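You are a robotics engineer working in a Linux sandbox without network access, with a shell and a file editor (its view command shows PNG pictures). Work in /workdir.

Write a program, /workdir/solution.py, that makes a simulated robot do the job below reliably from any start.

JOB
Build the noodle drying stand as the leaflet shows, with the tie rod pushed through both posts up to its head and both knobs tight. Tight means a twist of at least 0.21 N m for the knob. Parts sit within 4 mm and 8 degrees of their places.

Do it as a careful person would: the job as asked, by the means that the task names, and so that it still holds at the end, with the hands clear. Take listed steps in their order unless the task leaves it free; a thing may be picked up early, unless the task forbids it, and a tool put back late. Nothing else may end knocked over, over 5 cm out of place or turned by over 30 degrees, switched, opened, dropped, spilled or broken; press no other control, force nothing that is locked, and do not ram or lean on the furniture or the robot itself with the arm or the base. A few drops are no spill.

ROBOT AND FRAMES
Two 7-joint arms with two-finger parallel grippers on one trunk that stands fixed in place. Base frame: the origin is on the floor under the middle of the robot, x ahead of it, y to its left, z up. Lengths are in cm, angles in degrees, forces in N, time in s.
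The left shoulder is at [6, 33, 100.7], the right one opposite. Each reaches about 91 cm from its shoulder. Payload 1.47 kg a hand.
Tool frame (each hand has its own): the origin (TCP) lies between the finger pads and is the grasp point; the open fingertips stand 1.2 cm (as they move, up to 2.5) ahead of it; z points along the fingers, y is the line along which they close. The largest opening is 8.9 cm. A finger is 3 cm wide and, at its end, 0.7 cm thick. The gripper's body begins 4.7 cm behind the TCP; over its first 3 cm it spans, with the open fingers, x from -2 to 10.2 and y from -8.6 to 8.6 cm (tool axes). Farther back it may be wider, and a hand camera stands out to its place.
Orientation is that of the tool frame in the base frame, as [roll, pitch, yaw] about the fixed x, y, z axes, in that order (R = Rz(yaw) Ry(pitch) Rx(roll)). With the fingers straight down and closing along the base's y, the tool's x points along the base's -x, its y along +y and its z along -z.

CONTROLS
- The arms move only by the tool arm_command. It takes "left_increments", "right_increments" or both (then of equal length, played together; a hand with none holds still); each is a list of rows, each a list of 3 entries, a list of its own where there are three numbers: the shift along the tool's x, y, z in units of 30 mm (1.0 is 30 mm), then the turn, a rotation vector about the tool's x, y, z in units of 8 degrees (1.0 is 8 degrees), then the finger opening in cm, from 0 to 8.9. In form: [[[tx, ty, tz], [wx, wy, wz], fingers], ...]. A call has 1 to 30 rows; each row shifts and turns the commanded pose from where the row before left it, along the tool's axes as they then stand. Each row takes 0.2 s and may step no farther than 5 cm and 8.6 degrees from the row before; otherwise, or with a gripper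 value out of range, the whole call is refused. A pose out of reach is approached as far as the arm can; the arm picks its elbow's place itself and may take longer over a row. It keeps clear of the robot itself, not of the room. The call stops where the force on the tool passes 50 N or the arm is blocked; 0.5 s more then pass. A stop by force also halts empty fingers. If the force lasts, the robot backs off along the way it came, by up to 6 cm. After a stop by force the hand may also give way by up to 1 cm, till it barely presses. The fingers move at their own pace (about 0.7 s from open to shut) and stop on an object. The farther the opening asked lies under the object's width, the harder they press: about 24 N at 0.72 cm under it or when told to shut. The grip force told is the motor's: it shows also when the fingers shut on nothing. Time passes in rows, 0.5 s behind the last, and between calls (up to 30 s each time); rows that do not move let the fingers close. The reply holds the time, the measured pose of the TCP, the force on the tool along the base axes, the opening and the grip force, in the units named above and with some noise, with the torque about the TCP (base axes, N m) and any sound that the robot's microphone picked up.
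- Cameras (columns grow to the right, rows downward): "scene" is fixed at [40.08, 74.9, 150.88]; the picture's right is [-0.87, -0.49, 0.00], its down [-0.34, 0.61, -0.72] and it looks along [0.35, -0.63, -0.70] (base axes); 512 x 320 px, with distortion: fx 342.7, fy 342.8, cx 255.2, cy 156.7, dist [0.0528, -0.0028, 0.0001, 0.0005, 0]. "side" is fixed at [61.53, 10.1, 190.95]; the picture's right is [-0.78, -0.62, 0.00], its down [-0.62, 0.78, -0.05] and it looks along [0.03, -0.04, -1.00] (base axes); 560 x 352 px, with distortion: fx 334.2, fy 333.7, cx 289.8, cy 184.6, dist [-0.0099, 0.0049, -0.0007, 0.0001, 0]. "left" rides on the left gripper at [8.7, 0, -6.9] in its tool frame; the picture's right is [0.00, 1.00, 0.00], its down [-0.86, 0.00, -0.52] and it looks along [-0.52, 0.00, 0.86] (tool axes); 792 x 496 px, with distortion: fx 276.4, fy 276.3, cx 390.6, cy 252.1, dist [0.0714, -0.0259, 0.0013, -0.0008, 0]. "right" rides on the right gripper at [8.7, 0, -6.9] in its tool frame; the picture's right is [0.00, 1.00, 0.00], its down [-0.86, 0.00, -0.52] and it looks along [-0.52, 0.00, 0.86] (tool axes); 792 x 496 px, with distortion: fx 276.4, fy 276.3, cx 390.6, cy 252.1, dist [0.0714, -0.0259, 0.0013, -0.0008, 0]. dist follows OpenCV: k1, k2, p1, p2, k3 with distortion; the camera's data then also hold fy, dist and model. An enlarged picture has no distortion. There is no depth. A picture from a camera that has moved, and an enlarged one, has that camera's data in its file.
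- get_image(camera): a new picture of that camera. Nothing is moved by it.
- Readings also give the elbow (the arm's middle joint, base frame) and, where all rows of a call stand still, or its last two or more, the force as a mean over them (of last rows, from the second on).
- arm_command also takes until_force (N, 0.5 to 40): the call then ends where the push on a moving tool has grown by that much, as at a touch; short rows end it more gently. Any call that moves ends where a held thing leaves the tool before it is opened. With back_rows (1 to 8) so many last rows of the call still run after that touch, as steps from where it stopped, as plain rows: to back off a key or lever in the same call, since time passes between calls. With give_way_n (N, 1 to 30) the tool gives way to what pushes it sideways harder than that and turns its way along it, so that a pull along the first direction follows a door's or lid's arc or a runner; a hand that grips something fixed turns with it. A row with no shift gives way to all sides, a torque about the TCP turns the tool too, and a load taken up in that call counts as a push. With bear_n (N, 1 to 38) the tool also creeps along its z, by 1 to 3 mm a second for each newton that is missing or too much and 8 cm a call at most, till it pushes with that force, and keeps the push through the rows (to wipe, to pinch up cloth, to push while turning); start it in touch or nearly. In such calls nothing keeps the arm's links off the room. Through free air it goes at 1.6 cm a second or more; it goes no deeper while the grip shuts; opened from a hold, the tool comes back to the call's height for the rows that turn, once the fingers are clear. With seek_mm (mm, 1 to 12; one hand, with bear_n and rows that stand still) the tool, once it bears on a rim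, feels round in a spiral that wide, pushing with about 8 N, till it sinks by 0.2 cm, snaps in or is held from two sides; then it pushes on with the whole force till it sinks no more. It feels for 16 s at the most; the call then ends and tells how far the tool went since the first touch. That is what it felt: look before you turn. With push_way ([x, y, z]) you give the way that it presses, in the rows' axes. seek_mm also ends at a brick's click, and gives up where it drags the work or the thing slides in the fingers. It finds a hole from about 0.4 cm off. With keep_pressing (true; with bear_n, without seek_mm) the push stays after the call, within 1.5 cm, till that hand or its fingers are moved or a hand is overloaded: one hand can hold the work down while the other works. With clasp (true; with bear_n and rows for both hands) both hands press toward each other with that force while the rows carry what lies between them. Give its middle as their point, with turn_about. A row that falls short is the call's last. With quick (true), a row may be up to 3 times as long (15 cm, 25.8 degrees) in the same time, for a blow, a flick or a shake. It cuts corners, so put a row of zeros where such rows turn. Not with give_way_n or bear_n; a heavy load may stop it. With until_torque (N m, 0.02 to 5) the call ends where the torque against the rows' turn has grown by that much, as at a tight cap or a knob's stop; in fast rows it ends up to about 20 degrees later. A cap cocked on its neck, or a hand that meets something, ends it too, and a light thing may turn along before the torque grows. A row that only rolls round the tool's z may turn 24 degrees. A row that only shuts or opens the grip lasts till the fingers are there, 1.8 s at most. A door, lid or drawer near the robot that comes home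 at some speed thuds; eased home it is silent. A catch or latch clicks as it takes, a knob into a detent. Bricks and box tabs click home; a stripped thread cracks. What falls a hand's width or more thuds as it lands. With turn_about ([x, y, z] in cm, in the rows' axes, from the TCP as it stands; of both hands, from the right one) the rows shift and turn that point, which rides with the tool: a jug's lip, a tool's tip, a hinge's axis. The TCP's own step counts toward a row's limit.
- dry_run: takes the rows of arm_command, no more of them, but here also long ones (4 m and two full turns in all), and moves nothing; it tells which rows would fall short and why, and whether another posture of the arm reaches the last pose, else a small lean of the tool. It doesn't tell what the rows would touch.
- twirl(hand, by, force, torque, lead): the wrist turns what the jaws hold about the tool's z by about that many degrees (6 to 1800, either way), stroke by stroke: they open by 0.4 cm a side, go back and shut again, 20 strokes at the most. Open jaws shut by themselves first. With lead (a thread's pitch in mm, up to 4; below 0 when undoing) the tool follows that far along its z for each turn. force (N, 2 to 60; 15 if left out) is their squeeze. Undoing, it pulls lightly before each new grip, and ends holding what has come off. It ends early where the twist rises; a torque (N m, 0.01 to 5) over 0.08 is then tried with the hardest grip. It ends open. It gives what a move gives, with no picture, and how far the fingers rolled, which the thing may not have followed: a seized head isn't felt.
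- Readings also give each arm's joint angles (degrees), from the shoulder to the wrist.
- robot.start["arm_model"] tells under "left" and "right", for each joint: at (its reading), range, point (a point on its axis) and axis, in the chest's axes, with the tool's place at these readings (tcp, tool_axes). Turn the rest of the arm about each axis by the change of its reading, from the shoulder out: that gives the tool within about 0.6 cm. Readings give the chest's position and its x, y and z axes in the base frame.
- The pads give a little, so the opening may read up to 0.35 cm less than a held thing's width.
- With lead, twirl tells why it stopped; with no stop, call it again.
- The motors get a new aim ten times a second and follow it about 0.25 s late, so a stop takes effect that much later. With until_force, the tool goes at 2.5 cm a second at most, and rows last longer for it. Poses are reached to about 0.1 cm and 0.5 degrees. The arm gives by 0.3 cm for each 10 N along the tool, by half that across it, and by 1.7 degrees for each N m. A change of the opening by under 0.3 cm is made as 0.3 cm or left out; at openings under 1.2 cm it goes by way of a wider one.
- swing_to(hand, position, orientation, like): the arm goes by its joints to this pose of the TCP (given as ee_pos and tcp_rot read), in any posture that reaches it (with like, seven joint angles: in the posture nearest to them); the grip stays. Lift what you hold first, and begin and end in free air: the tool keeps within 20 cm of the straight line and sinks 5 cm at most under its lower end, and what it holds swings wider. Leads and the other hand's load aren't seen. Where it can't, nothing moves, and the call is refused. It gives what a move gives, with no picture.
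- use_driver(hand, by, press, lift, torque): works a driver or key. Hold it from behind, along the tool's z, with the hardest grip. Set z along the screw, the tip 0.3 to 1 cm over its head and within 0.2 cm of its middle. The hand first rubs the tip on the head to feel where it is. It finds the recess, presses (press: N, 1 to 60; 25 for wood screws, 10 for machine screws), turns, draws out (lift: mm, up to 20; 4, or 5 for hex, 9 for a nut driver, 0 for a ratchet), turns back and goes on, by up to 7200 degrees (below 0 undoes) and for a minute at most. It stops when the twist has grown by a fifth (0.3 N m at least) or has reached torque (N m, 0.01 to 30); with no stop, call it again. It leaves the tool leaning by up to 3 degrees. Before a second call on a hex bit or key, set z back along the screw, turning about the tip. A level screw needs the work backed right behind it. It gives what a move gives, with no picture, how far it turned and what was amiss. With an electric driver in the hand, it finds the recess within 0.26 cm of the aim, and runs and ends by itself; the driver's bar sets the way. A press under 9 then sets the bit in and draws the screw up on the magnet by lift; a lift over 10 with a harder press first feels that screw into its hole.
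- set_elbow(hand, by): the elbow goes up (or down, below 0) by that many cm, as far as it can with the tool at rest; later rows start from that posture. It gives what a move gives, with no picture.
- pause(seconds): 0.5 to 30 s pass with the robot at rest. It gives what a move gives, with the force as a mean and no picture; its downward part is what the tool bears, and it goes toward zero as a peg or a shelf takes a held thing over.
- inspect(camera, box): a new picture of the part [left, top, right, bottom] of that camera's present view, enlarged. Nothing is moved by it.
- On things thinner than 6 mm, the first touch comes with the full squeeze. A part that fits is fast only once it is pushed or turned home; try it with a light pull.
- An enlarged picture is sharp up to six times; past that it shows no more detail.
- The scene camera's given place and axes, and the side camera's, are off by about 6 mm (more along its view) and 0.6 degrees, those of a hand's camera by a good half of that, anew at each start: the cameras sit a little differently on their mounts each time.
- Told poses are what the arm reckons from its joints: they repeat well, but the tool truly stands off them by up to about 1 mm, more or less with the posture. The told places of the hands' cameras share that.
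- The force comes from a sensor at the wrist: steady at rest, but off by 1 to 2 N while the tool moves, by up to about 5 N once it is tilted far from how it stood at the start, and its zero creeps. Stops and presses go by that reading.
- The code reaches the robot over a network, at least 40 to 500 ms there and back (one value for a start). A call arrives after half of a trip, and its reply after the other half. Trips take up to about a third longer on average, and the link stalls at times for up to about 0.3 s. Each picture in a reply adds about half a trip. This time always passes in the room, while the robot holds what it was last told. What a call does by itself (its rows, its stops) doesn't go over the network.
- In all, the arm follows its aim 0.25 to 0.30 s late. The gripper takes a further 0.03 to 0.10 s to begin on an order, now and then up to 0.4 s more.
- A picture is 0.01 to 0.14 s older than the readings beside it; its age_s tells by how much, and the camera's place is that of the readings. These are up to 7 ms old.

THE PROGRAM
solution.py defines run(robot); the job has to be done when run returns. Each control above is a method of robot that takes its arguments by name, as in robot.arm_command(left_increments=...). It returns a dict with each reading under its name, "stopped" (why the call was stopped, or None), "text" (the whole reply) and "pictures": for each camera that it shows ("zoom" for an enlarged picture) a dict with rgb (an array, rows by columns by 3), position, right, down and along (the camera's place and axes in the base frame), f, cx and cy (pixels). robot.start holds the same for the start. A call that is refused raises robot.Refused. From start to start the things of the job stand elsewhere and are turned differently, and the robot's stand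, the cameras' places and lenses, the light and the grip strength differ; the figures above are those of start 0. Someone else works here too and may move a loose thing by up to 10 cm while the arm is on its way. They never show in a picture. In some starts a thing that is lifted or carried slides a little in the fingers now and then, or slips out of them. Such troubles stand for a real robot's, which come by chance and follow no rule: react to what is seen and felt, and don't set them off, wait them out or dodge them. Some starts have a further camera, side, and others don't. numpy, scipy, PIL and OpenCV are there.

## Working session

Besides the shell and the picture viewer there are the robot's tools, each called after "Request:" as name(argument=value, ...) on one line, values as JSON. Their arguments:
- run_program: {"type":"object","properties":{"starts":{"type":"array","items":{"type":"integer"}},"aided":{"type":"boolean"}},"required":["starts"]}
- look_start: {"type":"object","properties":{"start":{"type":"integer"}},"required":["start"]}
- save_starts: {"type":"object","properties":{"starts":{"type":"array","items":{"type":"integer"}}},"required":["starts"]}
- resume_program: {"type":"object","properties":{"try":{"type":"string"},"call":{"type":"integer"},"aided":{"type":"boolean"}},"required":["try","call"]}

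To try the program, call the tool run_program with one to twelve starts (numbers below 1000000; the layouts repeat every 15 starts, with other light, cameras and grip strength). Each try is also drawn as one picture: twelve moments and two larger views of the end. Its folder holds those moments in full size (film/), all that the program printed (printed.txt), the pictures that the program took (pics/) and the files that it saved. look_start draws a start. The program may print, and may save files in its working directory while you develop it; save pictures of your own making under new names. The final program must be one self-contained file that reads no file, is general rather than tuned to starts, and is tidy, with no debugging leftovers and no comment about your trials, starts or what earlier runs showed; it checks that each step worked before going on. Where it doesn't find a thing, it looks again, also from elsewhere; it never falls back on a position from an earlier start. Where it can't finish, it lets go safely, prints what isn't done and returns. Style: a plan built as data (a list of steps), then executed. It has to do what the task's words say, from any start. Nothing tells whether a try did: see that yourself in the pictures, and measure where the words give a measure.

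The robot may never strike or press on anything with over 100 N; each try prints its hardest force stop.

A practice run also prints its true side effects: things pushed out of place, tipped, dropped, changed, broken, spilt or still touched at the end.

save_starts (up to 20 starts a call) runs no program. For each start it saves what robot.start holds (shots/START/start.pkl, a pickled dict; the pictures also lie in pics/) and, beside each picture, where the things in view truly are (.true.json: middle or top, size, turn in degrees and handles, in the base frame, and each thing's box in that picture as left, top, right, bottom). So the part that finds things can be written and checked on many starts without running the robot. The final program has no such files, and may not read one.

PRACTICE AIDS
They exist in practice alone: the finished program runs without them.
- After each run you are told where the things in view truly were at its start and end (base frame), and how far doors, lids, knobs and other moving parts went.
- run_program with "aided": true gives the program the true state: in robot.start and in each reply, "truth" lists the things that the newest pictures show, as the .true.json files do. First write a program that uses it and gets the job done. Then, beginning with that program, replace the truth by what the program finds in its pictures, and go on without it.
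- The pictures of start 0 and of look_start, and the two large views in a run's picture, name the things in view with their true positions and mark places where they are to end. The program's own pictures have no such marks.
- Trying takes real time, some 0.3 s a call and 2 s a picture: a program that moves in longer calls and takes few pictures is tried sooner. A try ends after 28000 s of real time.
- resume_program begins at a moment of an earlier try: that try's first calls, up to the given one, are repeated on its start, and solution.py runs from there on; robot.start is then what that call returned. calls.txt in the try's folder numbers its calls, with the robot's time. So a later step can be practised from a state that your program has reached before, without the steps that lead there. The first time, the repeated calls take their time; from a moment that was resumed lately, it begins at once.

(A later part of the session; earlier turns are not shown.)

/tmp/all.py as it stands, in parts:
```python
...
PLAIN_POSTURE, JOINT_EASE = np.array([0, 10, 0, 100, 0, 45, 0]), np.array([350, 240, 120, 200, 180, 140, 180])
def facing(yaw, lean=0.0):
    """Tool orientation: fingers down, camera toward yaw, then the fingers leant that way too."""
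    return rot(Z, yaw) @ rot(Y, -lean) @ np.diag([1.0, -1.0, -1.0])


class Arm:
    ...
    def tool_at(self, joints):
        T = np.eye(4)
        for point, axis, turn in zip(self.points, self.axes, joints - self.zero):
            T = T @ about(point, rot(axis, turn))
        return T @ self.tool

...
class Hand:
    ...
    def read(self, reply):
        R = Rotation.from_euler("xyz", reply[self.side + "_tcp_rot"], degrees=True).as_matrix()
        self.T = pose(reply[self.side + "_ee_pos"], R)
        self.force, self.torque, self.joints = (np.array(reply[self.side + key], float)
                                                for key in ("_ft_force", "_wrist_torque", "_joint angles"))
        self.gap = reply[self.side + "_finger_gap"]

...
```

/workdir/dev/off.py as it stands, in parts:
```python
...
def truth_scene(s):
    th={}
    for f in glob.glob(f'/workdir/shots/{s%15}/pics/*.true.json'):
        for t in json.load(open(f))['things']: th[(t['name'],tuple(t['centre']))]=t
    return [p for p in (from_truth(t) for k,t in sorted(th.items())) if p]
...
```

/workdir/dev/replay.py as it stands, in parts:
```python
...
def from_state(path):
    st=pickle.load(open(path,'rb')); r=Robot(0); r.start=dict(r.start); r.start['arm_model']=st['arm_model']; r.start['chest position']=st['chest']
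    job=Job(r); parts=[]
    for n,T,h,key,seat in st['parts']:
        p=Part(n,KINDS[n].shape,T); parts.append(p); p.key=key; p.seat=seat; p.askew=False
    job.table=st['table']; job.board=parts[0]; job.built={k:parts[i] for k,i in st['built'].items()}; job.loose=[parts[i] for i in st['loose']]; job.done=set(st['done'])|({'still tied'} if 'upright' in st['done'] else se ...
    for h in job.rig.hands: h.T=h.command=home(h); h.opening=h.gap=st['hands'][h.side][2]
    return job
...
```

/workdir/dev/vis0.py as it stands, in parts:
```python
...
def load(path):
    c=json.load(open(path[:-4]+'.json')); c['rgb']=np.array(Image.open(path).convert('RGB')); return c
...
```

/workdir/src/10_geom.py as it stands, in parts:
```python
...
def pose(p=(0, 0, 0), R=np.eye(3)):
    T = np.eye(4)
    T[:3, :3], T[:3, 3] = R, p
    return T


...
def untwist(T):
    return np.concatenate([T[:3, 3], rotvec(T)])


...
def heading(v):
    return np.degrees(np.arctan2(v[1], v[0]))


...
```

```bash
cd /workdir && grep "#23[5-9]\|#24[0-9]\|#25[0-9]" runs/039_start123/log.txt | cut -c1-420; cat dev/sec.sh
```

```text
  #235 467s arm_c r [ 70.54 -12.07  97.04] f [-0.5  0.   0.6] tq [0.02 0.01 0.  ] gap 2.4 q [ 71  33 -54 110  34   9  -3] 18 {'until_force': 5} ["stopped in row 18 (right hand): the force on the tool changed by as much as was asked; the commanded pose now lies on the row's line, as far along as the tool got"]
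  #236 468s arm_c r [ 70.46 -12.12  97.06] f [-0.3 -0.2  0.4] tq [ 0.05 -0.03  0.02] gap 2.4 q [ 71  33 -54 110  34  10  -3] 1  
  #237 469s arm_c r [ 70.46 -12.12  97.05] f [-0.4 -0.3  0.2] tq [ 0.03 -0.01  0.02] gap 3.43 q [ 71  33 -54 110  34  10  -3] 1  
  #238 470s arm_c r [ 70.42 -12.08 101.02] f [-0.4 -0.3  0.1] tq [ 0.04 -0.03  0.03] gap 3.43 q [ 75  31 -61 108  30  15   0] 3  
  #241 473s arm_c r [ 70.41 -12.11 108.01] f [-0.4  0.   0.1] tq [ 0.01 -0.02  0.01] gap 3.43 q [ 80  28 -69 102  24  25   3] 2  
  #242 476s swing r [ 41.96 -37.96 109.98] f [-0.3  0.   0.1] tq [ 0.   -0.03  0.01] gap 3.43 q [ -5 -39  -4 135   0  64  -8]   
  #243 478s arm_c l [ 52.85   5.93 107.99] f [-0.2 -1.1 -0.5] tq [-0.05 -0.05  0.15] gap 0.0 q [   7  -15   17  141  144   40 -148] 3  
  #244 482s swing l [ 42.    38.01 110.05] f [ 0.3 -0.2  0.2] tq [0.01 0.05 0.02] gap 0.0 q [ -5 -38  -4 135   1  64  -8]   
  #245 486s swing l [ 60.2   18.71 108.05] f [-0.5 -1.1 -0.2] tq [ 0.06 -0.07  0.15] gap 0.0 q [  96  -21  -63  124   96  -19 -108]   
  #246 490s arm_c l [60.2  18.75 85.04] f [-0.5 -0.9 -0.3] tq [ 0.04 -0.06  0.13] gap 4.0 q [ 131  -63 -108  142   21  -55  -71] 15  
  #248 494s arm_c l [57.02 11.42 81.02] f [-0.5 -0.9 -0.2] tq [ 0.05 -0.04  0.12] gap 4.0 q [ 148  -73 -112  138   20  -70  -69] 11  
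  #250 496s arm_c l [57.05 11.44 79.5 ] f [-0.5 -0.6  0. ] tq [ 0.04 -0.02  0.11] gap 4.0 q [ 148  -75 -114  137   17  -71  -69] 1  
  #251 498s arm_c l [57.06 11.36 77.11] f [-0.4 -0.9 -0.1] tq [ 0.05 -0.02  0.12] gap 4.0 q [ 149  -79 -117  135   13  -71  -69] 5 {'until_force': 5} 
  #252 499s arm_c l [57.06 11.37 77.11] f [-0.3 -1.   0.1] tq [ 0.08 -0.01  0.14] gap 2.93 q [ 149  -79 -117  135   13  -71  -69] 1  
  #253 501s arm_c l [57.04 11.4  81.09] f [-0.4 -0.9 -0.3] tq [ 0.04 -0.04  0.13] gap 2.93 q [ 148  -73 -112  138   20  -70  -70] 3  
  #254 505s arm_c l [ 64.1    9.67 100.66] f [-1.  -0.7  0.1] tq [ 0.05 -0.02  0.09] gap 2.93 q [175 -68 -94  89  53 -95 -82] 21  ['left hand out of reach, approached as far as the arm can: row 14 (row 14: joint 1, 6 at its end (1 is at the shoulder); short by 0.3 cm and 2.0 degrees)']
  #255 506s arm_c l [ 64.17   9.8  100.6 ] f [-1.  -0.9 -0.1] tq [ 0.06 -0.05  0.08] gap 2.93 q [175 -68 -94  89  53 -95 -82] 27  ['left hand out of reach, approached as far as the arm can: row 2 (row 2: joint 1, 6 at its end (1 is at the shoulder); short by 1.4 cm and 6.0 degrees)']
  #256 507s arm_c l [ 64.19   9.84 100.63] f [-1.1 -1.2 -0.1] tq [ 0.09 -0.1   0.11] gap 3.72 q [176 -68 -95  89  53 -95 -82] 1  ['heard: thud']
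  #257 511s arm_c l [ 61.46   9.33 105.44] f [-1.2 -0.8  0. ] tq [ 0.05 -0.08  0.06] gap 3.72 q [176 -59 -95  90  62 -95 -82] 13 {'until_force': 8} ['left hand out of reach, approached as far as the arm can: row 13 (row 13: joint 1, 6 at its end (1 is at the shoulder); short by 0.5 cm and 0.0 degrees)', 'heard: thud, thud']
  #258 512s arm_c l [ 61.41   9.55 107.93] f [-1.  -0.8 -0.1] tq [ 0.05 -0.08  0.07] gap 3.72 q [175 -57 -93  88  64 -95 -84] 1  
  #259 516s swing l [ 42.02  37.97 109.96] f [ 0.3 -0.4  0.7] tq [0.05 0.08 0.02] gap 3.72 q [ -5 -38  -4 135   0  63  -8]   
#!/bin/bash
# sec.sh RUN fromcall tocall [width]: log between two calls, without the stock lines
sed -e 's/ q \[[^]]*\]//' -e "s/'push_way[^]]*\]//" -e 's/  */ /g' /workdir/runs/$1/log.txt | awk -v a=$2 -v b=$3 '/^ #/{n=substr($1,2)+0} n>=a && n<=b' | grep -v '^\* stock\|^\* loose\| swing ' | sed -e 's/arm_c //' -e 's/the force on the tool changed by as much.*/F/' -e 's/measure //' -e 's/\[ /[/g' -e 's/ \]/]/g' | cut -c1-${4:-190}
```

```bash
cd /workdir && ls runs/039_start123/ | grep -v dbg | head -40; dev/sec.sh 039_start123 150 262 | cut -c1-210 | tail -150
```

```text
calls.txt
film
film.png
log.txt
pics
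printed.txt
solution.py
state_026.pkl
state_051.pkl
state_077.pkl
state_103.pkl
state_132.pkl
state_156.pkl
state_186.pkl
state_215.pkl
state_244.pkl
state_273.pkl
state_302.pkl
state_377.pkl
state_391.pkl
state_405.pkl
state_419.pkl
state_433.pkl
state_447.pkl
 #150 312s r [69. 7.59 85.17] f [0. -0.6 0.2] tq [0.07 0.03 0.03] gap 1.17 1 
 #151 313s r [69.04 7.64 85.2] f [-0.3 -0.3 0.3] tq [0.01 0.02 0.] gap 2.79 1 
 #152 314s r [63.92 7.35 88.36] f [0.1 -0.1 0.1] tq [0. 0.02 -0.03] gap 2.79 3 
* board 0.91 287 [-0.09 0.02 -0.02 0. -0. -0.08]
* tie rod 0.91 224 [0.03 0.04 1.16 0.21 0.27 -0.05] | est-true [-0.17 1.45 -0.05] tie rod yaw 2.0 tilt 90
* tie [0.06 0.11 29.32 0.37 0.14 -0.] hole [-0.12 0.06 25.78]
 #155 316s l [75.07 15.36 80.91] f [0.9 -0.1 -1.] tq [-0.11 0.09 -0.09] gap 0.0 1 
 #156 317s l [75.02 15.43 82.68] f [1. -0.1 -0.2] tq [-0.02 0.09 -0.12] gap 0.0 1 
===== tie rod up to its head from call 156 t 317
 #157 320s r [64.03 7.41 108.02] f [-0.2 -0.1 0.1] tq [0. 0. -0.02] gap 0.0 5 
 #159 326s r [71.61 -24.11 84.32] f [0.2 -0.1 0.1] tq [-0.02 0.02 -0.01] gap 0.0 6 
 #160 330s l [74.95 15.52 108.08] f [1. 0.2 0.] tq [-0.02 0.1 -0.12] gap 0.0 15 
 #162 336s l [60.14 -13.11 84.2] f [-1.3 -0.9 -0.4] tq [0.04 -0.11 0.14] gap 0.0 6 
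* board 0.89 468 [0.07 -0.16 0.03 -0. -0. -0.04]
* post 0.94 195 [0.02 -0.04 -0. -0.66 0.33 0.18] | est-true [0.04 -0.04 -0.] post yaw -87.0 tilt 1
* post on board [0.02 -13.02 -1.92 -0.66 0.33 0.18]
* tie rod 0.83 110 [0.12 0.1 -1.3 0.06 -0.19 -0.] | est-true [0.01 -0.07 -0.02] tie rod yaw 2.0 tilt 90
* head gap 1.30
 #165 338s l [60.14 -13.13 84.21] f [-1.3 -1.2 -0.1] tq [0.05 -0.07 0.16] gap 0.0 1 
 #166 340s l [60.1 -13.05 108.11] f [-1.3 -1. -0.1] tq [0.03 -0.06 0.15] gap 0.0 6 
 #167 342s l [63.48 -10.62 108.03] f [-1.4 -2.3 -1.1] tq [0.07 -0.17 0.26] gap 0.0 4 
 #168 343s l [64.11 -9.93 108.06] f [-0.6 -0.8 -0.3] tq [0.02 -0.08 0.14] gap 0.0 1 
 #169 344s l [63.71 -10.3 108.07] f [-0.7 -0.9 -0.8] tq [0. -0.13 0.16] gap 0.0 1 
 #170 346s l [63.78 -10.27 80.33] f [-0.6 -1. -0.3] tq [0.03 -0.07 0.17] gap 0.0 7 
 #171 348s l [63.79 -10.32 79.14] f [-0.9 -0.7 0.4] tq [0. -0.07 0.12] gap 0.0 7 {'until_force': 3} ["stopped in row 7 (left hand): F
 #172 350s l [63.83 -10.34 79.1] f [-7.1 3.3 17.1] tq [0.01 -0.17 0.17] gap 0.0 3 {'bear_n': 20, 'keep_pressing': True, } 
 #173 351s r [71.5 -20.93 84.27] f [0. -0.1 0.3] tq [-0.05 0.01 -0.03] gap 0.0 1 
 #174 357s r [71.55 -17.59 84.43] f [0. -3.1 0.7] tq [-0.01 0.02 -0.02] gap 0.0 28 {'until_force': 12} ["stopped in row 25 (right hand): F
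 #175 360s r [71.56 -23.78 84.23] f [0.1 0. 0.] tq [-0.01 0.02 -0.02] gap 0.0 7 
 #176 360s l [63.95 -10.44 79.12] f [-0.2 -0.9 1.9] tq [-0.02 -0.15 0.12] gap 0.0 1 
 #177 361s l [63.92 -10.35 80.51] f [-0.7 -0.9 -0.5] tq [0.01 -0.08 0.15] gap 0.0 1 
 #178 364s l [64.02 -10.36 107.94] f [-0.5 -0.8 -0.6] tq [-0.01 -0.09 0.13] gap 0.0 7 
 #180 367s l [60.16 -13.35 84.22] f [-1.2 -1.1 -0.3] tq [0.05 -0.09 0.16] gap 0.0 6 
* board 0.86 449 [-0. 0.02 0.02 -0. -0. -0.04]
* post 0.93 188 [0.02 -0.04 -0. 0.22 0.33 0.17] | est-true [0.05 0.01 0.02] post yaw -88.0 tilt 0
* post on board [0.02 -13.02 -1.92 0.22 0.33 0.17]
* tie rod 0.74 96 [0.1 0.12 -0.02 0.03 -0.18 0.] | est-true [-0.08 -0.01 -0.01] tie rod yaw 2.0 tilt 90
* head gap 0.02
 #183 371s l [60.17 -13.37 108.01] f [-1. -1. -0.8] tq [0.06 -0.14 0.16] gap 0.0 6 
 #185 376s r [69.64 -24.16 108.] f [0. 0. -0.3] tq [0.02 0.02 -0.03] gap 0.0 6 
===== left bar from call 186 t 379
 #188 384s l [60.36 23.58 89.79] f [-0.4 -1. -0.4] tq [-0.06 -0.02 0.14] gap 0.0 5 
 #190 388s r [71.5 -39.28 85.09] f [-0.4 -0.3 0.4] tq [0.03 0. 0.02] gap 3.48 6 
* bar 0.77 268 [0.14 0.14 -0.04 -0. 0. -0.01] | est-true [-0.03 0.18 -0.01] notched bar yaw -89.0 tilt 0
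 #192 392s r [71.42 -31.2 81.09] f [-0.2 0. 0.4] tq [0. 0.02 -0.01] gap 3.48 3 
* bar 0.80 608 [-0.03 -0.05 0.09 0. 0. 0.09] | est-true [-0.06 0.12 0.07] notched bar yaw -89.0 tilt 0
 #194 394s r [71.43 -31.14 79.59] f [-0.3 0. 0.4] tq [0. 0.02 -0.01] gap 3.48 1 
 #195 396s r [71.43 -31.15 77.18] f [-0.5 -0.1 0.2] tq [0.01 -0.03 0.] gap 3.48 5 {'until_force': 5} 
 #196 397s r [71.43 -31.18 77.22] f [-0.3 -0.5 1.1] tq [0.02 -0.2 0.] gap 2.4 1 
 #197 398s r [71.37 -31.13 81.21] f [-0.5 0.5 -0.5] tq [-0.05 -0.03 -0.05] gap 2.4 3 
 #198 406s r [65.48 7.59 102.] f [-0.3 -0.1 -0.3] tq [0.01 0.01 0.] gap 2.4 23 
* board 0.89 283 [-0.08 0.08 0.03 0. 0. -0.04]
* post 0.92 265 [-0.02 -0.01 -0. 0.83 -0.12 -0.46] | est-true [-0.08 0.03 0.05] post yaw -88.0 tilt 1
* post on board [-0.02 12.97 -1.92 0.83 -0.12 -0.46]
* bar 0.75 519 [-0.04 -0.03 -0.04 -0.41 -0.02 -0.22] | est-true [-0.04 -0. 0.01] notched bar yaw -88.0 tilt 0
 #201 408s r [69.35 13.46 102.1] f [-0.4 0. -0.1] tq [0. 0. -0.01] gap 2.4 2 
 #202 409s r [69.31 13.45 100.97] f [-0.3 -0.3 -0.1] tq [0.02 0.02 0.02] gap 2.4 1 
* board 0.89 296 [-0.04 -0. 0.05 0. 0. -0.03]
* bar 0.76 509 [0.04 -0.07 -0. -0.11 0.02 -0.06] | est-true [-0.08 0. 0.08] notched bar yaw -88.0 tilt 1
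* aim error [0.05 -0.05 0.01 -0.03 -0.1 -0.16]
 #205 412s r [69.28 13.51 100.9] f [-0.3 -0.3 -0.3] tq [0.03 0.01 0.02] gap 2.4 1 
 #206 417s r [69.31 13.57 97.11] f [-0.4 -0.5 0.9] tq [0.02 0. 0.03] gap 2.4 18 {'until_force': 5} ["stopped in row 18 (right hand): F
* lowered to -0.05 [0.04 0.01 -0.05 -0.1 0. -0.23]
 #207 418s r [69.36 13.79 97.1] f [-0.3 -0.6 0.7] tq [0.01 0.01 0.02] gap 2.4 1 
 #208 419s r [69.35 13.78 97.1] f [-0.3 -0.3 0.3] tq [0.02 0. 0.01] gap 3.43 1 
 #209 420s r [69.36 13.72 101.09] f [-0.4 -0.4 -0.2] tq [0.04 -0.05 0.02] gap 3.43 2 
* board 0.90 309 [-0. 0.05 0.01 0. 0. 0.06]
* bar 0.81 624 [-0.06 -0.11 0.03 1.09 0.04 -0.01] | est-true [-0.1 0.06 0.04] notched bar yaw -88.0 tilt 0
* bar on board [-0.02 12.8 17.02 0.99 -0.06 -0.24]
* bar 0.80 624 [0. 0. -0. 0.11 0. -0.] | est-true [-0.1 0.06 0.04] notched bar yaw -88.0 tilt 0
* bar lies [-0.02 -0.17 -0.03] 1.12
 #212 422s r [67.77 12.48 107.98] f [-0.3 0.3 0.2] tq [-0.03 0. -0.04] gap 3.43 2 
 #214 428s l [60.31 23.46 107.97] f [-0.3 -1.3 -0.6] tq [-0.1 -0.06 0.16] gap 0.0 5 
===== right bar from call 215 t 431
 #217 438s l [52.84 6.06 96.49] f [-0.1 -1.3 -0.1] tq [-0.01 0. 0.16] gap 0.0 3 
 #219 444s r [73.49 -47.02 85.18] f [-0.6 -0.4 0.3] tq [0.04 -0.03 0.04] gap 3.43 6 
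* bar 0.78 274 [0.14 0.15 -0.03 -0. 0. -0.07] | est-true [-0.07 0.2 -0.] notched bar yaw -91.0 tilt 0
 #221 446s r [73.76 -38.93 81.09] f [-0.1 -0.7 -0.2] tq [0.07 -0.03 0.06] gap 3.43 3 
* bar 0.77 589 [-0.04 -0.06 0.09 -0. 0. 0.09] | est-true [-0.11 0.14 0.09] notched bar yaw -91.0 tilt 0
 #223 448s r [73.83 -38.89 79.74] f [-0.6 -0.2 0.3] tq [0.03 -0.03 0.02] gap 3.43 1 
 #224 450s r [73.81 -38.96 77.15] f [-0.1 -0.4 0.1] tq [0.05 0. 0.04] gap 3.43 6 {'until_force': 5} 
 #225 451s r [73.82 -38.96 77.15] f [0.2 -0.6 1.1] tq [0.03 -0.08 0.06] gap 2.4 1 
 #226 452s r [73.77 -38.93 81.1] f [-0.4 -0.4 -0.5] tq [0.04 -0.02 0.04] gap 2.4 2 
 #227 454s r [66.53 -18.29 102.08] f [-0.1 -0.4 -0.5] tq [0.04 0. 0.04] gap 2.4 8 
* board 0.95 245 [0.06 -0.06 0.05 0. 0. 0.07]
* post 0.83 333 [-0. 0. -0.01 -0.02 0.19 -0.39] | est-true [-0.06 0.06 0.14] post yaw -88.0 tilt 0
* post on board [-0. -12.98 -1.93 -0.02 0.19 -0.39]
* bar 0.78 555 [0.08 0.05 0.01 1.21 -0.06 0.07] | est-true [-0.12 0.07 0.03] notched bar yaw -88.0 tilt 0
 #230 458s r [70.43 -12.22 102.06] f [-0.4 -0.2 -0.5] tq [0.02 -0.02 0.01] gap 2.4 2 
 #231 459s r [70.46 -12.2 100.88] f [-0.4 -0.5 -0.3] tq [0.05 0.01 0.04] gap 2.4 1 
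* board 0.95 200 [-0. -0.04 -0. 0. -0. 0.01]
* bar 0.79 571 [-0.11 -0.12 -0.03 -0.06 0.06 -0.] | est-true [-0.09 -0. 0.1] notched bar yaw -88.0 tilt 1
* aim error [-0.08 -0.13 -0.01 0.1 -0.01 -0.21]
 #234 463s r [70.49 -11.97 100.92] f [-0.4 -0.3 -0.3] tq [0.03 0. 0.03] gap 2.4 1 
 #235 467s r [70.54 -12.07 97.04] f [-0.5 0. 0.6] tq [0.02 0.01 0.] gap 2.4 18 {'until_force': 5} ["stopped in row 18 (right hand): F
* lowered to -0.05 [0.04 0.01 -0.05 0.25 -0.31 -0.17]
 #236 468s r [70.46 -12.12 97.06] f [-0.3 -0.2 0.4] tq [0.05 -0.03 0.02] gap 2.4 1 
 #237 469s r [70.46 -12.12 97.05] f [-0.4 -0.3 0.2] tq [0.03 -0.01 0.02] gap 3.43 1 
 #238 470s r [70.42 -12.08 101.02] f [-0.4 -0.3 0.1] tq [0.04 -0.03 0.03] gap 3.43 3 
* board 0.89 204 [0.02 -0.01 0.01 0. -0. 0.02]
* bar 0.73 735 [0.05 0.05 -0.02 0.3 0.01 -0.18] | est-true [-0.11 0.01 0.07] notched bar yaw -88.0 tilt 0
* bar on board [0.05 -12.97 16.99 0.4 0.1 -0.3]
* bar 0.73 734 [0. 0. -0. 0.1 -0. -0.] | est-true [-0.11 0.01 0.07] notched bar yaw -88.0 tilt 0
* bar lies [0.05 0.02 -0.06] 0.59
 #241 473s r [70.41 -12.11 108.01] f [-0.4 0. 0.1] tq [0.01 -0.02 0.01] gap 3.43 2 
 #243 478s l [52.85 5.93 107.99] f [-0.2 -1.1 -0.5] tq [-0.05 -0.05 0.15] gap 0.0 3 
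===== left knob on its stud from call 244 t 482
 #246 490s l [60.2 18.75 85.04] f [-0.5 -0.9 -0.3] tq [0.04 -0.06 0.13] gap 4.0 15 
* knob 0.73 33 [0.02 -0.02 -0. -0. 0. 1.5] | est-true [-0.04 0.05 0.06] knob yaw -98.0 tilt 0
 #248 494s l [57.02 11.42 81.02] f [-0.5 -0.9 -0.2] tq [0.05 -0.04 0.12] gap 4.0 11 
* knob 0.71 98 [0.01 0.02 0.03 -0. 0. 0.] | est-true [-0.02 0.04 0.09] knob yaw -98.0 tilt 0
 #250 496s l [57.05 11.44 79.5] f [-0.5 -0.6 0.] tq [0.04 -0.02 0.11] gap 4.0 1 
 #251 498s l [57.06 11.36 77.11] f [-0.4 -0.9 -0.1] tq [0.05 -0.02 0.12] gap 4.0 5 {'until_force': 5} 
 #252 499s l [57.06 11.37 77.11] f [-0.3 -1. 0.1] tq [0.08 -0.01 0.14] gap 2.93 1 
 #253 501s l [57.04 11.4 81.09] f [-0.4 -0.9 -0.3] tq [0.04 -0.04 0.13] gap 2.93 3 
 #254 505s l [64.1 9.67 100.66] f [-1. -0.7 0.1] tq [0.05 -0.02 0.09] gap 2.93 21 ['left hand out of reach, approached as far as the arm can: row 14 (row 14: joint 1, 6 at its end (1 is at t
!!!!! trouble at call 254 the left hand could not get to [68.8 12.4 103.1] | go:793 < move:961 < start_knob:1802 < carry_out:1951
 #255 506s l [64.17 9.8 100.6] f [-1. -0.9 -0.1] tq [0.06 -0.05 0.08] gap 2.93 27 ['left hand out of reach, approached as far as the arm can: row 2 (row 2: joint 1, 6 at its end (1 is at the
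 #256 507s l [64.19 9.84 100.63] f [-1.1 -1.2 -0.1] tq [0.09 -0.1 0.11] gap 3.72 1 ['heard: thud']
 #257 511s l [61.46 9.33 105.44] f [-1.2 -0.8 0.] tq [0.05 -0.08 0.06] gap 3.72 13 {'until_force': 8} ['left hand out of reach, approached as far as the arm can: row 13 (row 13: joint 1, 6 a
 #258 512s l [61.41 9.55 107.93] f [-1. -0.8 -0.1] tq [0.05 -0.08 0.07] gap 3.72 1 
```

```bash
cd /workdir && cat dev/replay.py dev/twin.py; cat dbuild.sh build.sh
```

```text
"""Twin from a saved state: replay.py state.pkl [steps] [v]"""
import sys; args=sys.argv[1:]; sys.argv=['x']; __name__='m'
exec(open('/workdir/dev/twin.py').read())
def from_state(path):
    st=pickle.load(open(path,'rb')); r=Robot(0); r.start=dict(r.start); r.start['arm_model']=st['arm_model']; r.start['chest position']=st['chest']
    job=Job(r); parts=[]
    for n,T,h,key,seat in st['parts']:
        p=Part(n,KINDS[n].shape,T); parts.append(p); p.key=key; p.seat=seat; p.askew=False
    job.table=st['table']; job.board=parts[0]; job.built={k:parts[i] for k,i in st['built'].items()}; job.loose=[parts[i] for i in st['loose']]; job.done=set(st['done'])|({'still tied'} if 'upright' in st['done'] else set())
    for h in job.rig.hands: h.T=h.command=home(h); h.opening=h.gap=st['hands'][h.side][2]
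    return job
_go=Hand.go
def _g(self,*goals,**k):
    if self.load and len(args)>2: OUT.append(f'      carry {self.load.name} '+' '.join(str((g@self.load.T)[:3,3]) for g in goals))
    _go(self,*goals,**k)
Hand.go=_g
if args:
    job=from_state(args[0]); n=int(args[1]) if len(args)>1 else 99
    first=[i for i,s in enumerate(PLAN) if s[1] not in job.done][0]; PLAN[:]=PLAN[:first+n]; ATTEMPTS=1
    play(job,len(args)>2)
"""Kinematic dry run: planning only, with true poses plus noise."""
import sys,glob,pickle,json,os
for f in sorted(glob.glob('/workdir/src/*.py')): exec(compile(open(f).read(),f,'exec'))
np.set_printoptions(precision=1, suppress=True, linewidth=170)
src=open('/workdir/dev/off.py').read(); exec(src[src.index('def lying'):src.index('def flat_spread')])
OUT=[]
def note(*t):
    if t and isinstance(t[0],str) and t[0]=='step': OUT.append('== '+t[2])
    if t and isinstance(t[0],str) and t[0]=='trouble':
        import traceback
        OUT.append('!! '+str(t[1])+' '+' < '.join(f'{f.name}:{f.lineno}' for f in traceback.extract_tb(t[1].__traceback__)[::-1][:5]))
class Robot:
    class Refused(Exception): pass
    def __init__(s,n): s.start=pickle.load(open(f'/workdir/shots/{n%15}/start.pkl','rb'))
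def _play(self,rows,**o):
    T=self.command
    for shift,spin,_ in rows: T=T@twist(np.r_[np.multiply(shift,3),np.multiply(spin,8)]); self.trail.append(T)
    self.T=self.command=T
    self.gap=self.opening if self.opening>0 else (0 if sys._getframe(2).f_code.co_name in('hold_board','thread_tie_rod') and self.side=='left' or self.gap==0 else getattr(self,'next_width',0))
    if self.opening==0 and self.side=='left' and any(f.name=='hold_board' for f in __import__('traceback').extract_stack()): self.gap=0
    if self.opening==0 and any(f.name=='seat_tie_rod' for f in __import__('traceback').extract_stack()): self.gap=0
    if 'until_torque' in o: return 'stop'
def _swing(self,goal,nxt):
    q,ok=self.arm.posture(goal,nxt)
    if not ok: OUT.append(f'   uneasy {self.side} {nxt[:3,3]} {q}')
    self.T=self.command=goal
Hand.play=_play; Hand.swing=_swing; Rig.look=lambda s,h:None
_co=Job.close_on
def _close(self,t,out):
    t.hand.next_width=t.width; _co(self,t,out); t.hand.next_width=2*KNOB_RADIUS
    T=t.hand.T; OUT.append(f'   pick {t.hand.side} {t.part.name} at {T[:3,3]} z{T[:3,2]} y{T[:3,1]} play {(t.opening-t.width)/2:.2f}')
Job.close_on=_close
_lg=Job.let_go
def _let(self,t,key,*a):
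    T=t.hand.T; q,ok=t.hand.arm.posture(T,T); OUT.append(f'   drop {t.hand.side} at {T[:3,3]} z{T[:3,2]} x{T[:3,0]} {"" if ok else "UNEASY"}'); _lg(self,t,key,*a)
Job.let_go=_let
_feel=Hand.feel
def _f(self,goal,force,step=0.25):
    who=sys._getframe(1).f_code.co_name
    if who=='lower': goal=shifted(goal,0.5*Z)
    if who=='set_down': goal=shifted(goal,0.6*Z)
    if who=='seat_tie_rod' and self.side=='right': goal=shifted(self.T,0.3*Y)
    _feel(self,goal,force,step); return who in('hold_board','seat_tie_rod')
Hand.feel=_f
Workplace.measure=lambda *a,**k:None
Workplace.follow_stand=lambda *a,**k:None
Workplace.take_stock=lambda *a,**k:None
GAPS=itertools.cycle([1.5,0.0])
def head_gap(job,views):
    tie=job.built['tie rod']; tie.T=tie_rod_at(job,tie.T,TIE_LONG); return next(GAPS)
def spots_seen(*a): return 1
OFF=itertools.cycle([0.3,0.0])
def end_shift(rod,*a): return next(OFF)
Workplace.still_there=lambda *a:True
def colour_map(views,*a):
    m=np.ones(((AREA[1]-AREA[0])/CELL).round().astype(int),np.float32)
    for p in JOB[0].scene:
        for c in ((apply(p.T,p.shape.points)[:,:2]-AREA[0])/CELL).astype(int): cv2.circle(m,(int(c[1]),int(c[0])),6 if p.name in('rod','pan','board') else 2,0,-1)
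        if p.name in('pan','board'): cv2.fillConvexPoly(m,cv2.convexHull(((apply(p.T,p.shape.points)[:,:2]-AREA[0])/CELL).astype(np.int32)[:,::-1].copy()),0)
    return m,None
JOB=[None]
def wring(job,end): return 1
def knob_height(job,end,views):
    job.built['knob',end].T=job.built['bar',end].T@pose(BAR_HIGH*Z); return 0
NAMES={'base board':'board','flour pan':'pan','notched bar':'bar','drying rod':'rod'}
def make(n,seed):
    rng=np.random.default_rng(seed); job=Job(Robot(n)); S=truth_scene(n)
    for p in S:
        p.name=NAMES.get(p.name,p.name); p.T=shifted(p.T,rng.normal(0,0.06,3)*[1,1,0.5]); p.home=p.T; p.askew=False
    job.board=[p for p in S if p.name=='board'][0]; job.loose=[p for p in S if p.name!='board']; job.done.add('survey')
    for h in job.rig.hands: h.T=h.command=home(h)
    return job
def play(job,verbose=False,tag=''):
    import io
    JOB[0]=job; OUT.clear(); t=time.time()
    with contextlib.redirect_stdout(io.StringIO()): carry_out(job)
    bad=[]
    for i,l in enumerate(OUT):
        if l.startswith('=='): step=l
        if l.startswith('!!') or 'uneasy' in l.lower() or 'play 0.20' in l: bad.append(step+' '+l)
    print(tag,'done' if 'clear' in job.done else 'FAILED','%.0fs'%(time.time()-t))
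    print('\n'.join(OUT) if verbose else '\n'.join(dict.fromkeys(bad)),flush=True)
if __name__=='__main__':
    for n in eval(sys.argv[1]): play(make(n,n),len(sys.argv)>2,n)
#!/bin/bash
# usage: dbuild.sh [state file to resume or -] [stop step] [snaps 0/1] [extra file]
cd /workdir; R=None; [ -n "$1" ] && [ "$1" != "-" ] && R="'/workdir/$1'"
echo "RESUME=$R; STOP=${2:-99}; SNAPS=${3:-1}" > /tmp/cfg.py
./build.sh /tmp/cfg.py dev/hooks.py dev/devrun.py $4
#!/bin/bash
# usage: build.sh [extra dev files]  -> solution.py
cd /workdir; cat src/*.py "$@" > solution.py; python3 -m py_compile solution.py
```

```bash
cd /workdir && python3 dev/replay.py runs/039_start123/state_244.pkl 1 v; python3 - <<'E'
import pickle,numpy as np
np.set_printoptions(precision=1,suppress=True)
st=pickle.load(open('runs/039_start123/state_244.pkl','rb'))
for n,T,h,key,seat in st['parts']: print(n,T[:3,3],key)
print(st['arm_model']['left']['range'])
E
grep -n "^245\|^246\|^248\|^254\| 245 \| 254 " runs/039_start123/calls.txt | cut -c1-400; cat dev/hooks.py | head -120
```

```text
 FAILED 2s
== left knob on its stud
   pick left knob at [57.1 11.4 77. ] z[ 0.8 -0.3 -0.5] y[-0.4 -0.9  0. ] play 0.55
      carry knob [58.6 10.8 78.1]
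      carry knob [58.6  4.8 78.1] [58.6  4.8 78.1] [58.6  4.8 94.1] [58.6  4.8 94.1] [ 70.1  13.5 100.1] [ 70.1  13.5 100.1] [ 70.1  13.5 100.1] [ 70.1  13.5 100.1] [ 70.1  13.5 100.1]
      carry knob [70.1 13.5 98.2]
      carry knob [70.1 13.5 98.2]
board [70.6  0.8 77. ] None
pan [70.6  0.7 77. ] pan
post [70.1 13.7 75.1] ('post', 1)
post [ 71.1 -12.2  75.1] ('post', -1)
tie rod [ 71.3 -13.4  84.5] tie rod
bar [70.1 13.6 94. ] ('bar', 1)
bar [ 71.2 -12.2  94. ] ('bar', -1)
knob [56.4 -1.  74.1] None
knob [58.6 10.8 74.1] None
rod [74.8 40.5 75.8] None
rod [69.9 24.3 75.9] None
rod [76.  44.5 75.8] None
rod [72.3 32.4 75.8] None
rod [71.1 28.4 75.9] None
rod [73.6 36.5 75.8] None
[[-175.0, 175.0], [-116.0, 118.0], [-175.0, 175.0], [-3.0, 181.0], [-175.0, 175.0], [-95.0, 178.0], [-175.0, 175.0]]
245:245 485.5 s swing_to
246:246 490.2 s arm_command
248:248 494.1 s arm_command
254:254 505.1 s arm_command

# ================================================================ development hooks
import pickle, os, time, traceback
from PIL import Image
np.set_printoptions(precision=2, suppress=True, linewidth=200)
NCALL=[0]; NOW=[0]; TRUTH=[None]; VERBOSE=[1]
LOG=open('log.txt','w',buffering=1)
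def log(*a): print(*a,file=LOG)
_call=Rig.call
def _c(self,name,**a):
    r=_call(self,name,**a); NCALL[0]+=1
    if 't' in r: NOW[0]=r['t']
    if r.get('truth'): TRUTH[0]=r['truth']
    if name not in ('get_image','inspect','dry_run'):
        side=a.get('hand') or ('left' if 'left_increments' in a else 'right' if 'right_increments' in a else None)
        extra=[l for l in r['text'].split('\n') if not l.startswith(('t:','left_','right_','chest')) and 'joints allow' not in l]
        for h in self.hands:
            if side in (None,h.side) and (VERBOSE[0] or extra):
                log(f'  #{NCALL[0]} {NOW[0]:.0f}s {name[:5]} {h.side[0]}',h.T[:3,3],'f',h.force,'tq',h.torque,'gap',h.gap,'q',h.joints.round().astype(int),len(a.get(h.side+'_increments',[])) or '',{k:v for k,v in a.items() if 'incre' not in k and k not in('hand','position','orientation','like')} or '',[e[:400] for e in extra] or '')
    return r
Rig.call=_c
_vi=View.__init__
def _v(self,picture,mount,tools,gaps):
    _vi(self,picture,mount,tools,gaps); self.pic=dict(picture); self.gaps=gaps
    self.side=min(tools,key=lambda s:np.linalg.norm(apply(tools[s],EYE)-self.told[:3,3])) if tools else None
View.__init__=_v
def draw(view,parts,scene,scale=2,reach=2):
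    im=cv2.resize(view.rgb.astype(np.uint8),None,fx=scale,fy=scale,interpolation=cv2.INTER_CUBIC)
    for p in parts:
        e=Edges(view,p,scene,reach)
        if not len(e.P): continue
        uv=view.project(apply(p.pose_in(view),e.P)); h=e.hits()
        for (u,v),ok in zip(uv,h):
            cv2.circle(im,(int(((u+.5)*scale-.5)*16),int(((v+.5)*scale-.5)*16)),14,(0,255,0) if ok else (255,0,255),-1,cv2.LINE_AA,4)
    return im
def snap(name,view,parts,scene):
    Image.fromarray(draw(view,parts,scene)).save(f'dbg_{NCALL[0]:03d}_{name}.jpg',quality=88)
```

```bash
cd /workdir && cat > /tmp/t1.py <<'E'
import sys; sys.argv=['x']
exec(open('/workdir/dev/replay.py').read().replace("args=sys.argv[1:]","args=[]"))
job=from_state('runs/039_start123/state_244.pkl')
arm=job.left.arm
def solve(goal, seed):
    def misfit(joints):
        return np.r_[untwist(inv(goal) @ arm.tool_at(joints)), (joints - PLAIN_POSTURE) / JOINT_EASE]
    return least_squares(misfit, seed, bounds=(arm.low, arm.high), ftol=1e-3, x_scale=30)
for p in ([60.2,18.7,108],[60.2,18.7,85],[57,11.4,81],[57,11.4,77.1]):
    T=pose(p,facing(-22,60))
    turn = -heading(T[:3, 3] - arm.shoulder)
    for roll in (0,110,-110):
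        e=solve(T,[turn, 20, 0, 100, roll, 50, -roll]); print(p,roll,e.x.round(),round(e.cost,2),np.abs(e.fun[:6]).max().round(2))
T=pose([68.8,12.4,103.1],facing(38,60))
for roll in (0,110,-110):
    e=solve(T,[turn, 20, 0, 100, roll, 50, -roll]); print('seat',roll,e.x.round(),round(e.cost,2),np.abs(e.fun[:6]).max().round(2))
for n in range(15):
    print(n,[ (p.T[:2,3].round(1).tolist()) for p in truth_scene(n) if p.name in('knob','base board','board')])
E
python3 /tmp/t1.py; grep -h "pick\|knob" /dev/null; python3 dev/twin.py "range(15)" v > /tmp/twin_all.txt 2>&1; grep "pick .* knob\|done\|FAILED" /tmp/twin_all.txt
```

```text
[60.2, 18.7, 108] 0 [ 22.  -9.   1. 129.  87.  -1. -86.] 0.3 0.05
[60.2, 18.7, 108] 110 [ 22.  -9.   1. 129.  87.  -1. -86.] 0.3 0.05
[60.2, 18.7, 108] -110 [ -1.  -4.  -0. 125. -93. -20.  81.] 0.35 0.06
[60.2, 18.7, 85] 0 [-28.  34.  41. 143.  -1. -45. -25.] 2.23 1.27
[60.2, 18.7, 85] 110 [  75.   29.  -60.  134.  153.   35. -138.] 0.82 0.01
[60.2, 18.7, 85] -110 [ -74.   88.   80.  136. -150.   43.   69.] 0.73 0.01
[57, 11.4, 81] 0 [ 31.  30.  -8. 139.   0. -45.   4.] 15.47 3.91
[57, 11.4, 81] 110 [108.  81. -78. 136. 153.  48. -81.] 4.49 1.95
[57, 11.4, 81] -110 [ -59.   73.   77.  136. -153.   48.   91.] 4.44 1.93
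[57, 11.4, 77.1] 0 [ 34.  36. -10. 135.   0. -45.   7.] 28.87 5.23
[57, 11.4, 77.1] 110 [107.  83. -75. 134. 153.  47. -79.] 14.86 3.81
[57, 11.4, 77.1] -110 [ -54.   70.   73.  133. -153.   47.   95.] 14.78 3.79
seat 0 [ 45.  24. -15.  94. -63.  57. 104.] 0.25 0.01
seat 110 [ 65.  51. -51.  73. 153. -45. -92.] 28.97 4.99
seat -110 [ 44.  23. -14.  94. -64.  58. 104.] 0.25 0.01
0 [[70.9, 2.5], [56.8, -1.3], [59.0, 15.1]]
1 [[70.9, -0.9], [58.2, 6.5], [58.9, -2.9]]
2 [[70.9, -1.1], [57.7, 2.9], [58.6, -6.1]]
3 [[70.7, 0.8], [56.5, -1.0], [58.6, 10.7]]
4 [[70.7, 1.3], [56.8, 2.8], [57.0, 8.7]]
5 [[70.6, 2.5], [56.1, 0.9], [56.9, 10.1]]
6 [[70.6, 1.8], [56.6, -7.2], [57.5, 5.1]]
7 [[70.4, 2.3], [55.5, -2.9], [58.0, 7.1]]
8 [[69.1, 0.5], [56.3, -4.8], [57.0, 1.7]]
9 [[70.9, 0.6], [55.8, -3.1], [58.1, 12.1]]
10 [[71.5, -1.8], [58.8, 8.9], [59.0, 1.1]]
11 [[69.5, 2.0], [56.1, -5.8], [57.6, 5.1]]
12 [[69.5, 2.4], [56.4, 8.2], [57.4, -8.4]]
13 [[69.2, 2.4], [56.4, 6.9], [57.1, -10.0]]
14 [[70.6, 2.3], [56.3, -8.7], [58.8, 3.1]]
0 done 26s
   pick left knob at [57.4 15.6 76.9] z[ 0.8 -0.3 -0.5] y[-0.3 -0.9  0. ] play 0.55
   pick right knob at [56.1 -1.7 77.2] z[ 0.3  0.2 -0.9] y[ 0.5 -0.8 -0. ] play 0.55
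1 done 26s
   pick left knob at [57.2  6.5 77.2] z[ 0.3 -0.  -0.9] y[-0.1 -1.   0. ] play 0.55
   pick right knob at [58.1 -3.3 77.2] z[ 0.3  0.2 -0.9] y[ 0.5 -0.9  0. ] play 0.55
2 done 25s
   pick left knob at [56.9  3.4 77.3] z[ 0.3 -0.2 -0.9] y[-0.5 -0.9  0. ] play 0.55
   pick right knob at [57.8 -6.6 77.2] z[ 0.3  0.2 -0.9] y[ 0.5 -0.9 -0. ] play 0.55
3 done 26s
   pick left knob at [57.1 11.3 77. ] z[ 0.8 -0.3 -0.5] y[-0.4 -0.9  0. ] play 0.55
   pick right knob at [55.8 -1.4 77.3] z[ 0.3  0.2 -0.9] y[ 0.5 -0.8 -0. ] play 0.55
4 done 24s
   pick left knob at [56.2  9.1 77.2] z[ 0.3 -0.1 -0.9] y[-0.4 -0.9 -0. ] play 0.55
   pick right knob at [56.2  2.2 77.2] z[ 0.3  0.2 -0.9] y[ 0.6 -0.8  0. ] play 0.55
5 done 23s
   pick left knob at [56.1 10.4 77.2] z[ 0.3 -0.1 -0.9] y[-0.4 -0.9  0. ] play 0.55
   pick right knob at [55.4  0.5 77.2] z[ 0.3  0.2 -0.9] y[ 0.6 -0.8  0. ] play 0.55
6 done 23s
   pick left knob at [56.7  5.6 77.2] z[ 0.3 -0.2 -0.9] y[-0.5 -0.9 -0. ] play 0.55
   pick right knob at [55.8 -7.7 77.2] z[ 0.3  0.2 -0.9] y[ 0.5 -0.9  0. ] play 0.55
7 done 23s
   pick left knob at [57.1  7.2 77.2] z[ 0.3 -0.  -0.9] y[-0.1 -1.   0. ] play 0.55
   pick right knob at [54.8 -3.3 77.2] z[ 0.3  0.2 -0.9] y[ 0.5 -0.9 -0. ] play 0.55
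8 done 22s
   pick left knob at [56.3  2.  77.3] z[ 0.3 -0.2 -0.9] y[-0.5 -0.9  0. ] play 0.55
   pick right knob at [55.6 -5.2 77.2] z[ 0.3  0.2 -0.9] y[ 0.5 -0.9  0. ] play 0.55
9 done 24s
   pick left knob at [57.3 12.5 77.2] z[ 0.3 -0.1 -0.9] y[-0.4 -0.9 -0. ] play 0.55
   pick right knob at [55.1 -3.6 77.3] z[ 0.3  0.2 -0.9] y[ 0.5 -0.9  0. ] play 0.55
10 done 24s
   pick left knob at [58.   9.1 77.2] z[ 0.3 -0.1 -0.9] y[-0.4 -0.9 -0. ] play 0.55
   pick right knob at [58.4  0.7 77.3] z[ 0.3  0.2 -0.9] y[ 0.5 -0.8  0. ] play 0.55
11 done 24s
   pick left knob at [56.8  5.4 77.2] z[ 0.3 -0.2 -0.9] y[-0.5 -0.9 -0. ] play 0.55
   pick right knob at [55.2 -6.  77.2] z[ 0.3  0.1 -0.9] y[ 0.1 -1.  -0. ] play 0.55
12 done 26s
   pick left knob at [55.6  8.5 77.2] z[ 0.3 -0.2 -0.9] y[-0.4 -0.9 -0. ] play 0.55
   pick right knob at [55.9 -9.1 76.9] z[ 0.8  0.4 -0.5] y[ 0.4 -0.9  0. ] play 0.55
13 done 24s
   pick left knob at [55.7  7.4 77.2] z[ 0.3 -0.2 -0.9] y[-0.5 -0.9 -0. ] play 0.55
   pick right knob at [ 55.7 -10.8  76.9] z[ 0.8  0.4 -0.5] y[ 0.4 -0.9 -0. ] play 0.55
14 done 25s
   pick left knob at [58.   3.5 77.2] z[ 0.3 -0.2 -0.9] y[-0.5 -0.9  0. ] play 0.55
   pick right knob at [55.5 -9.1 77.2] z[ 0.7  0.3 -0.6] y[ 0.4 -0.9 -0. ] play 0.55
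```

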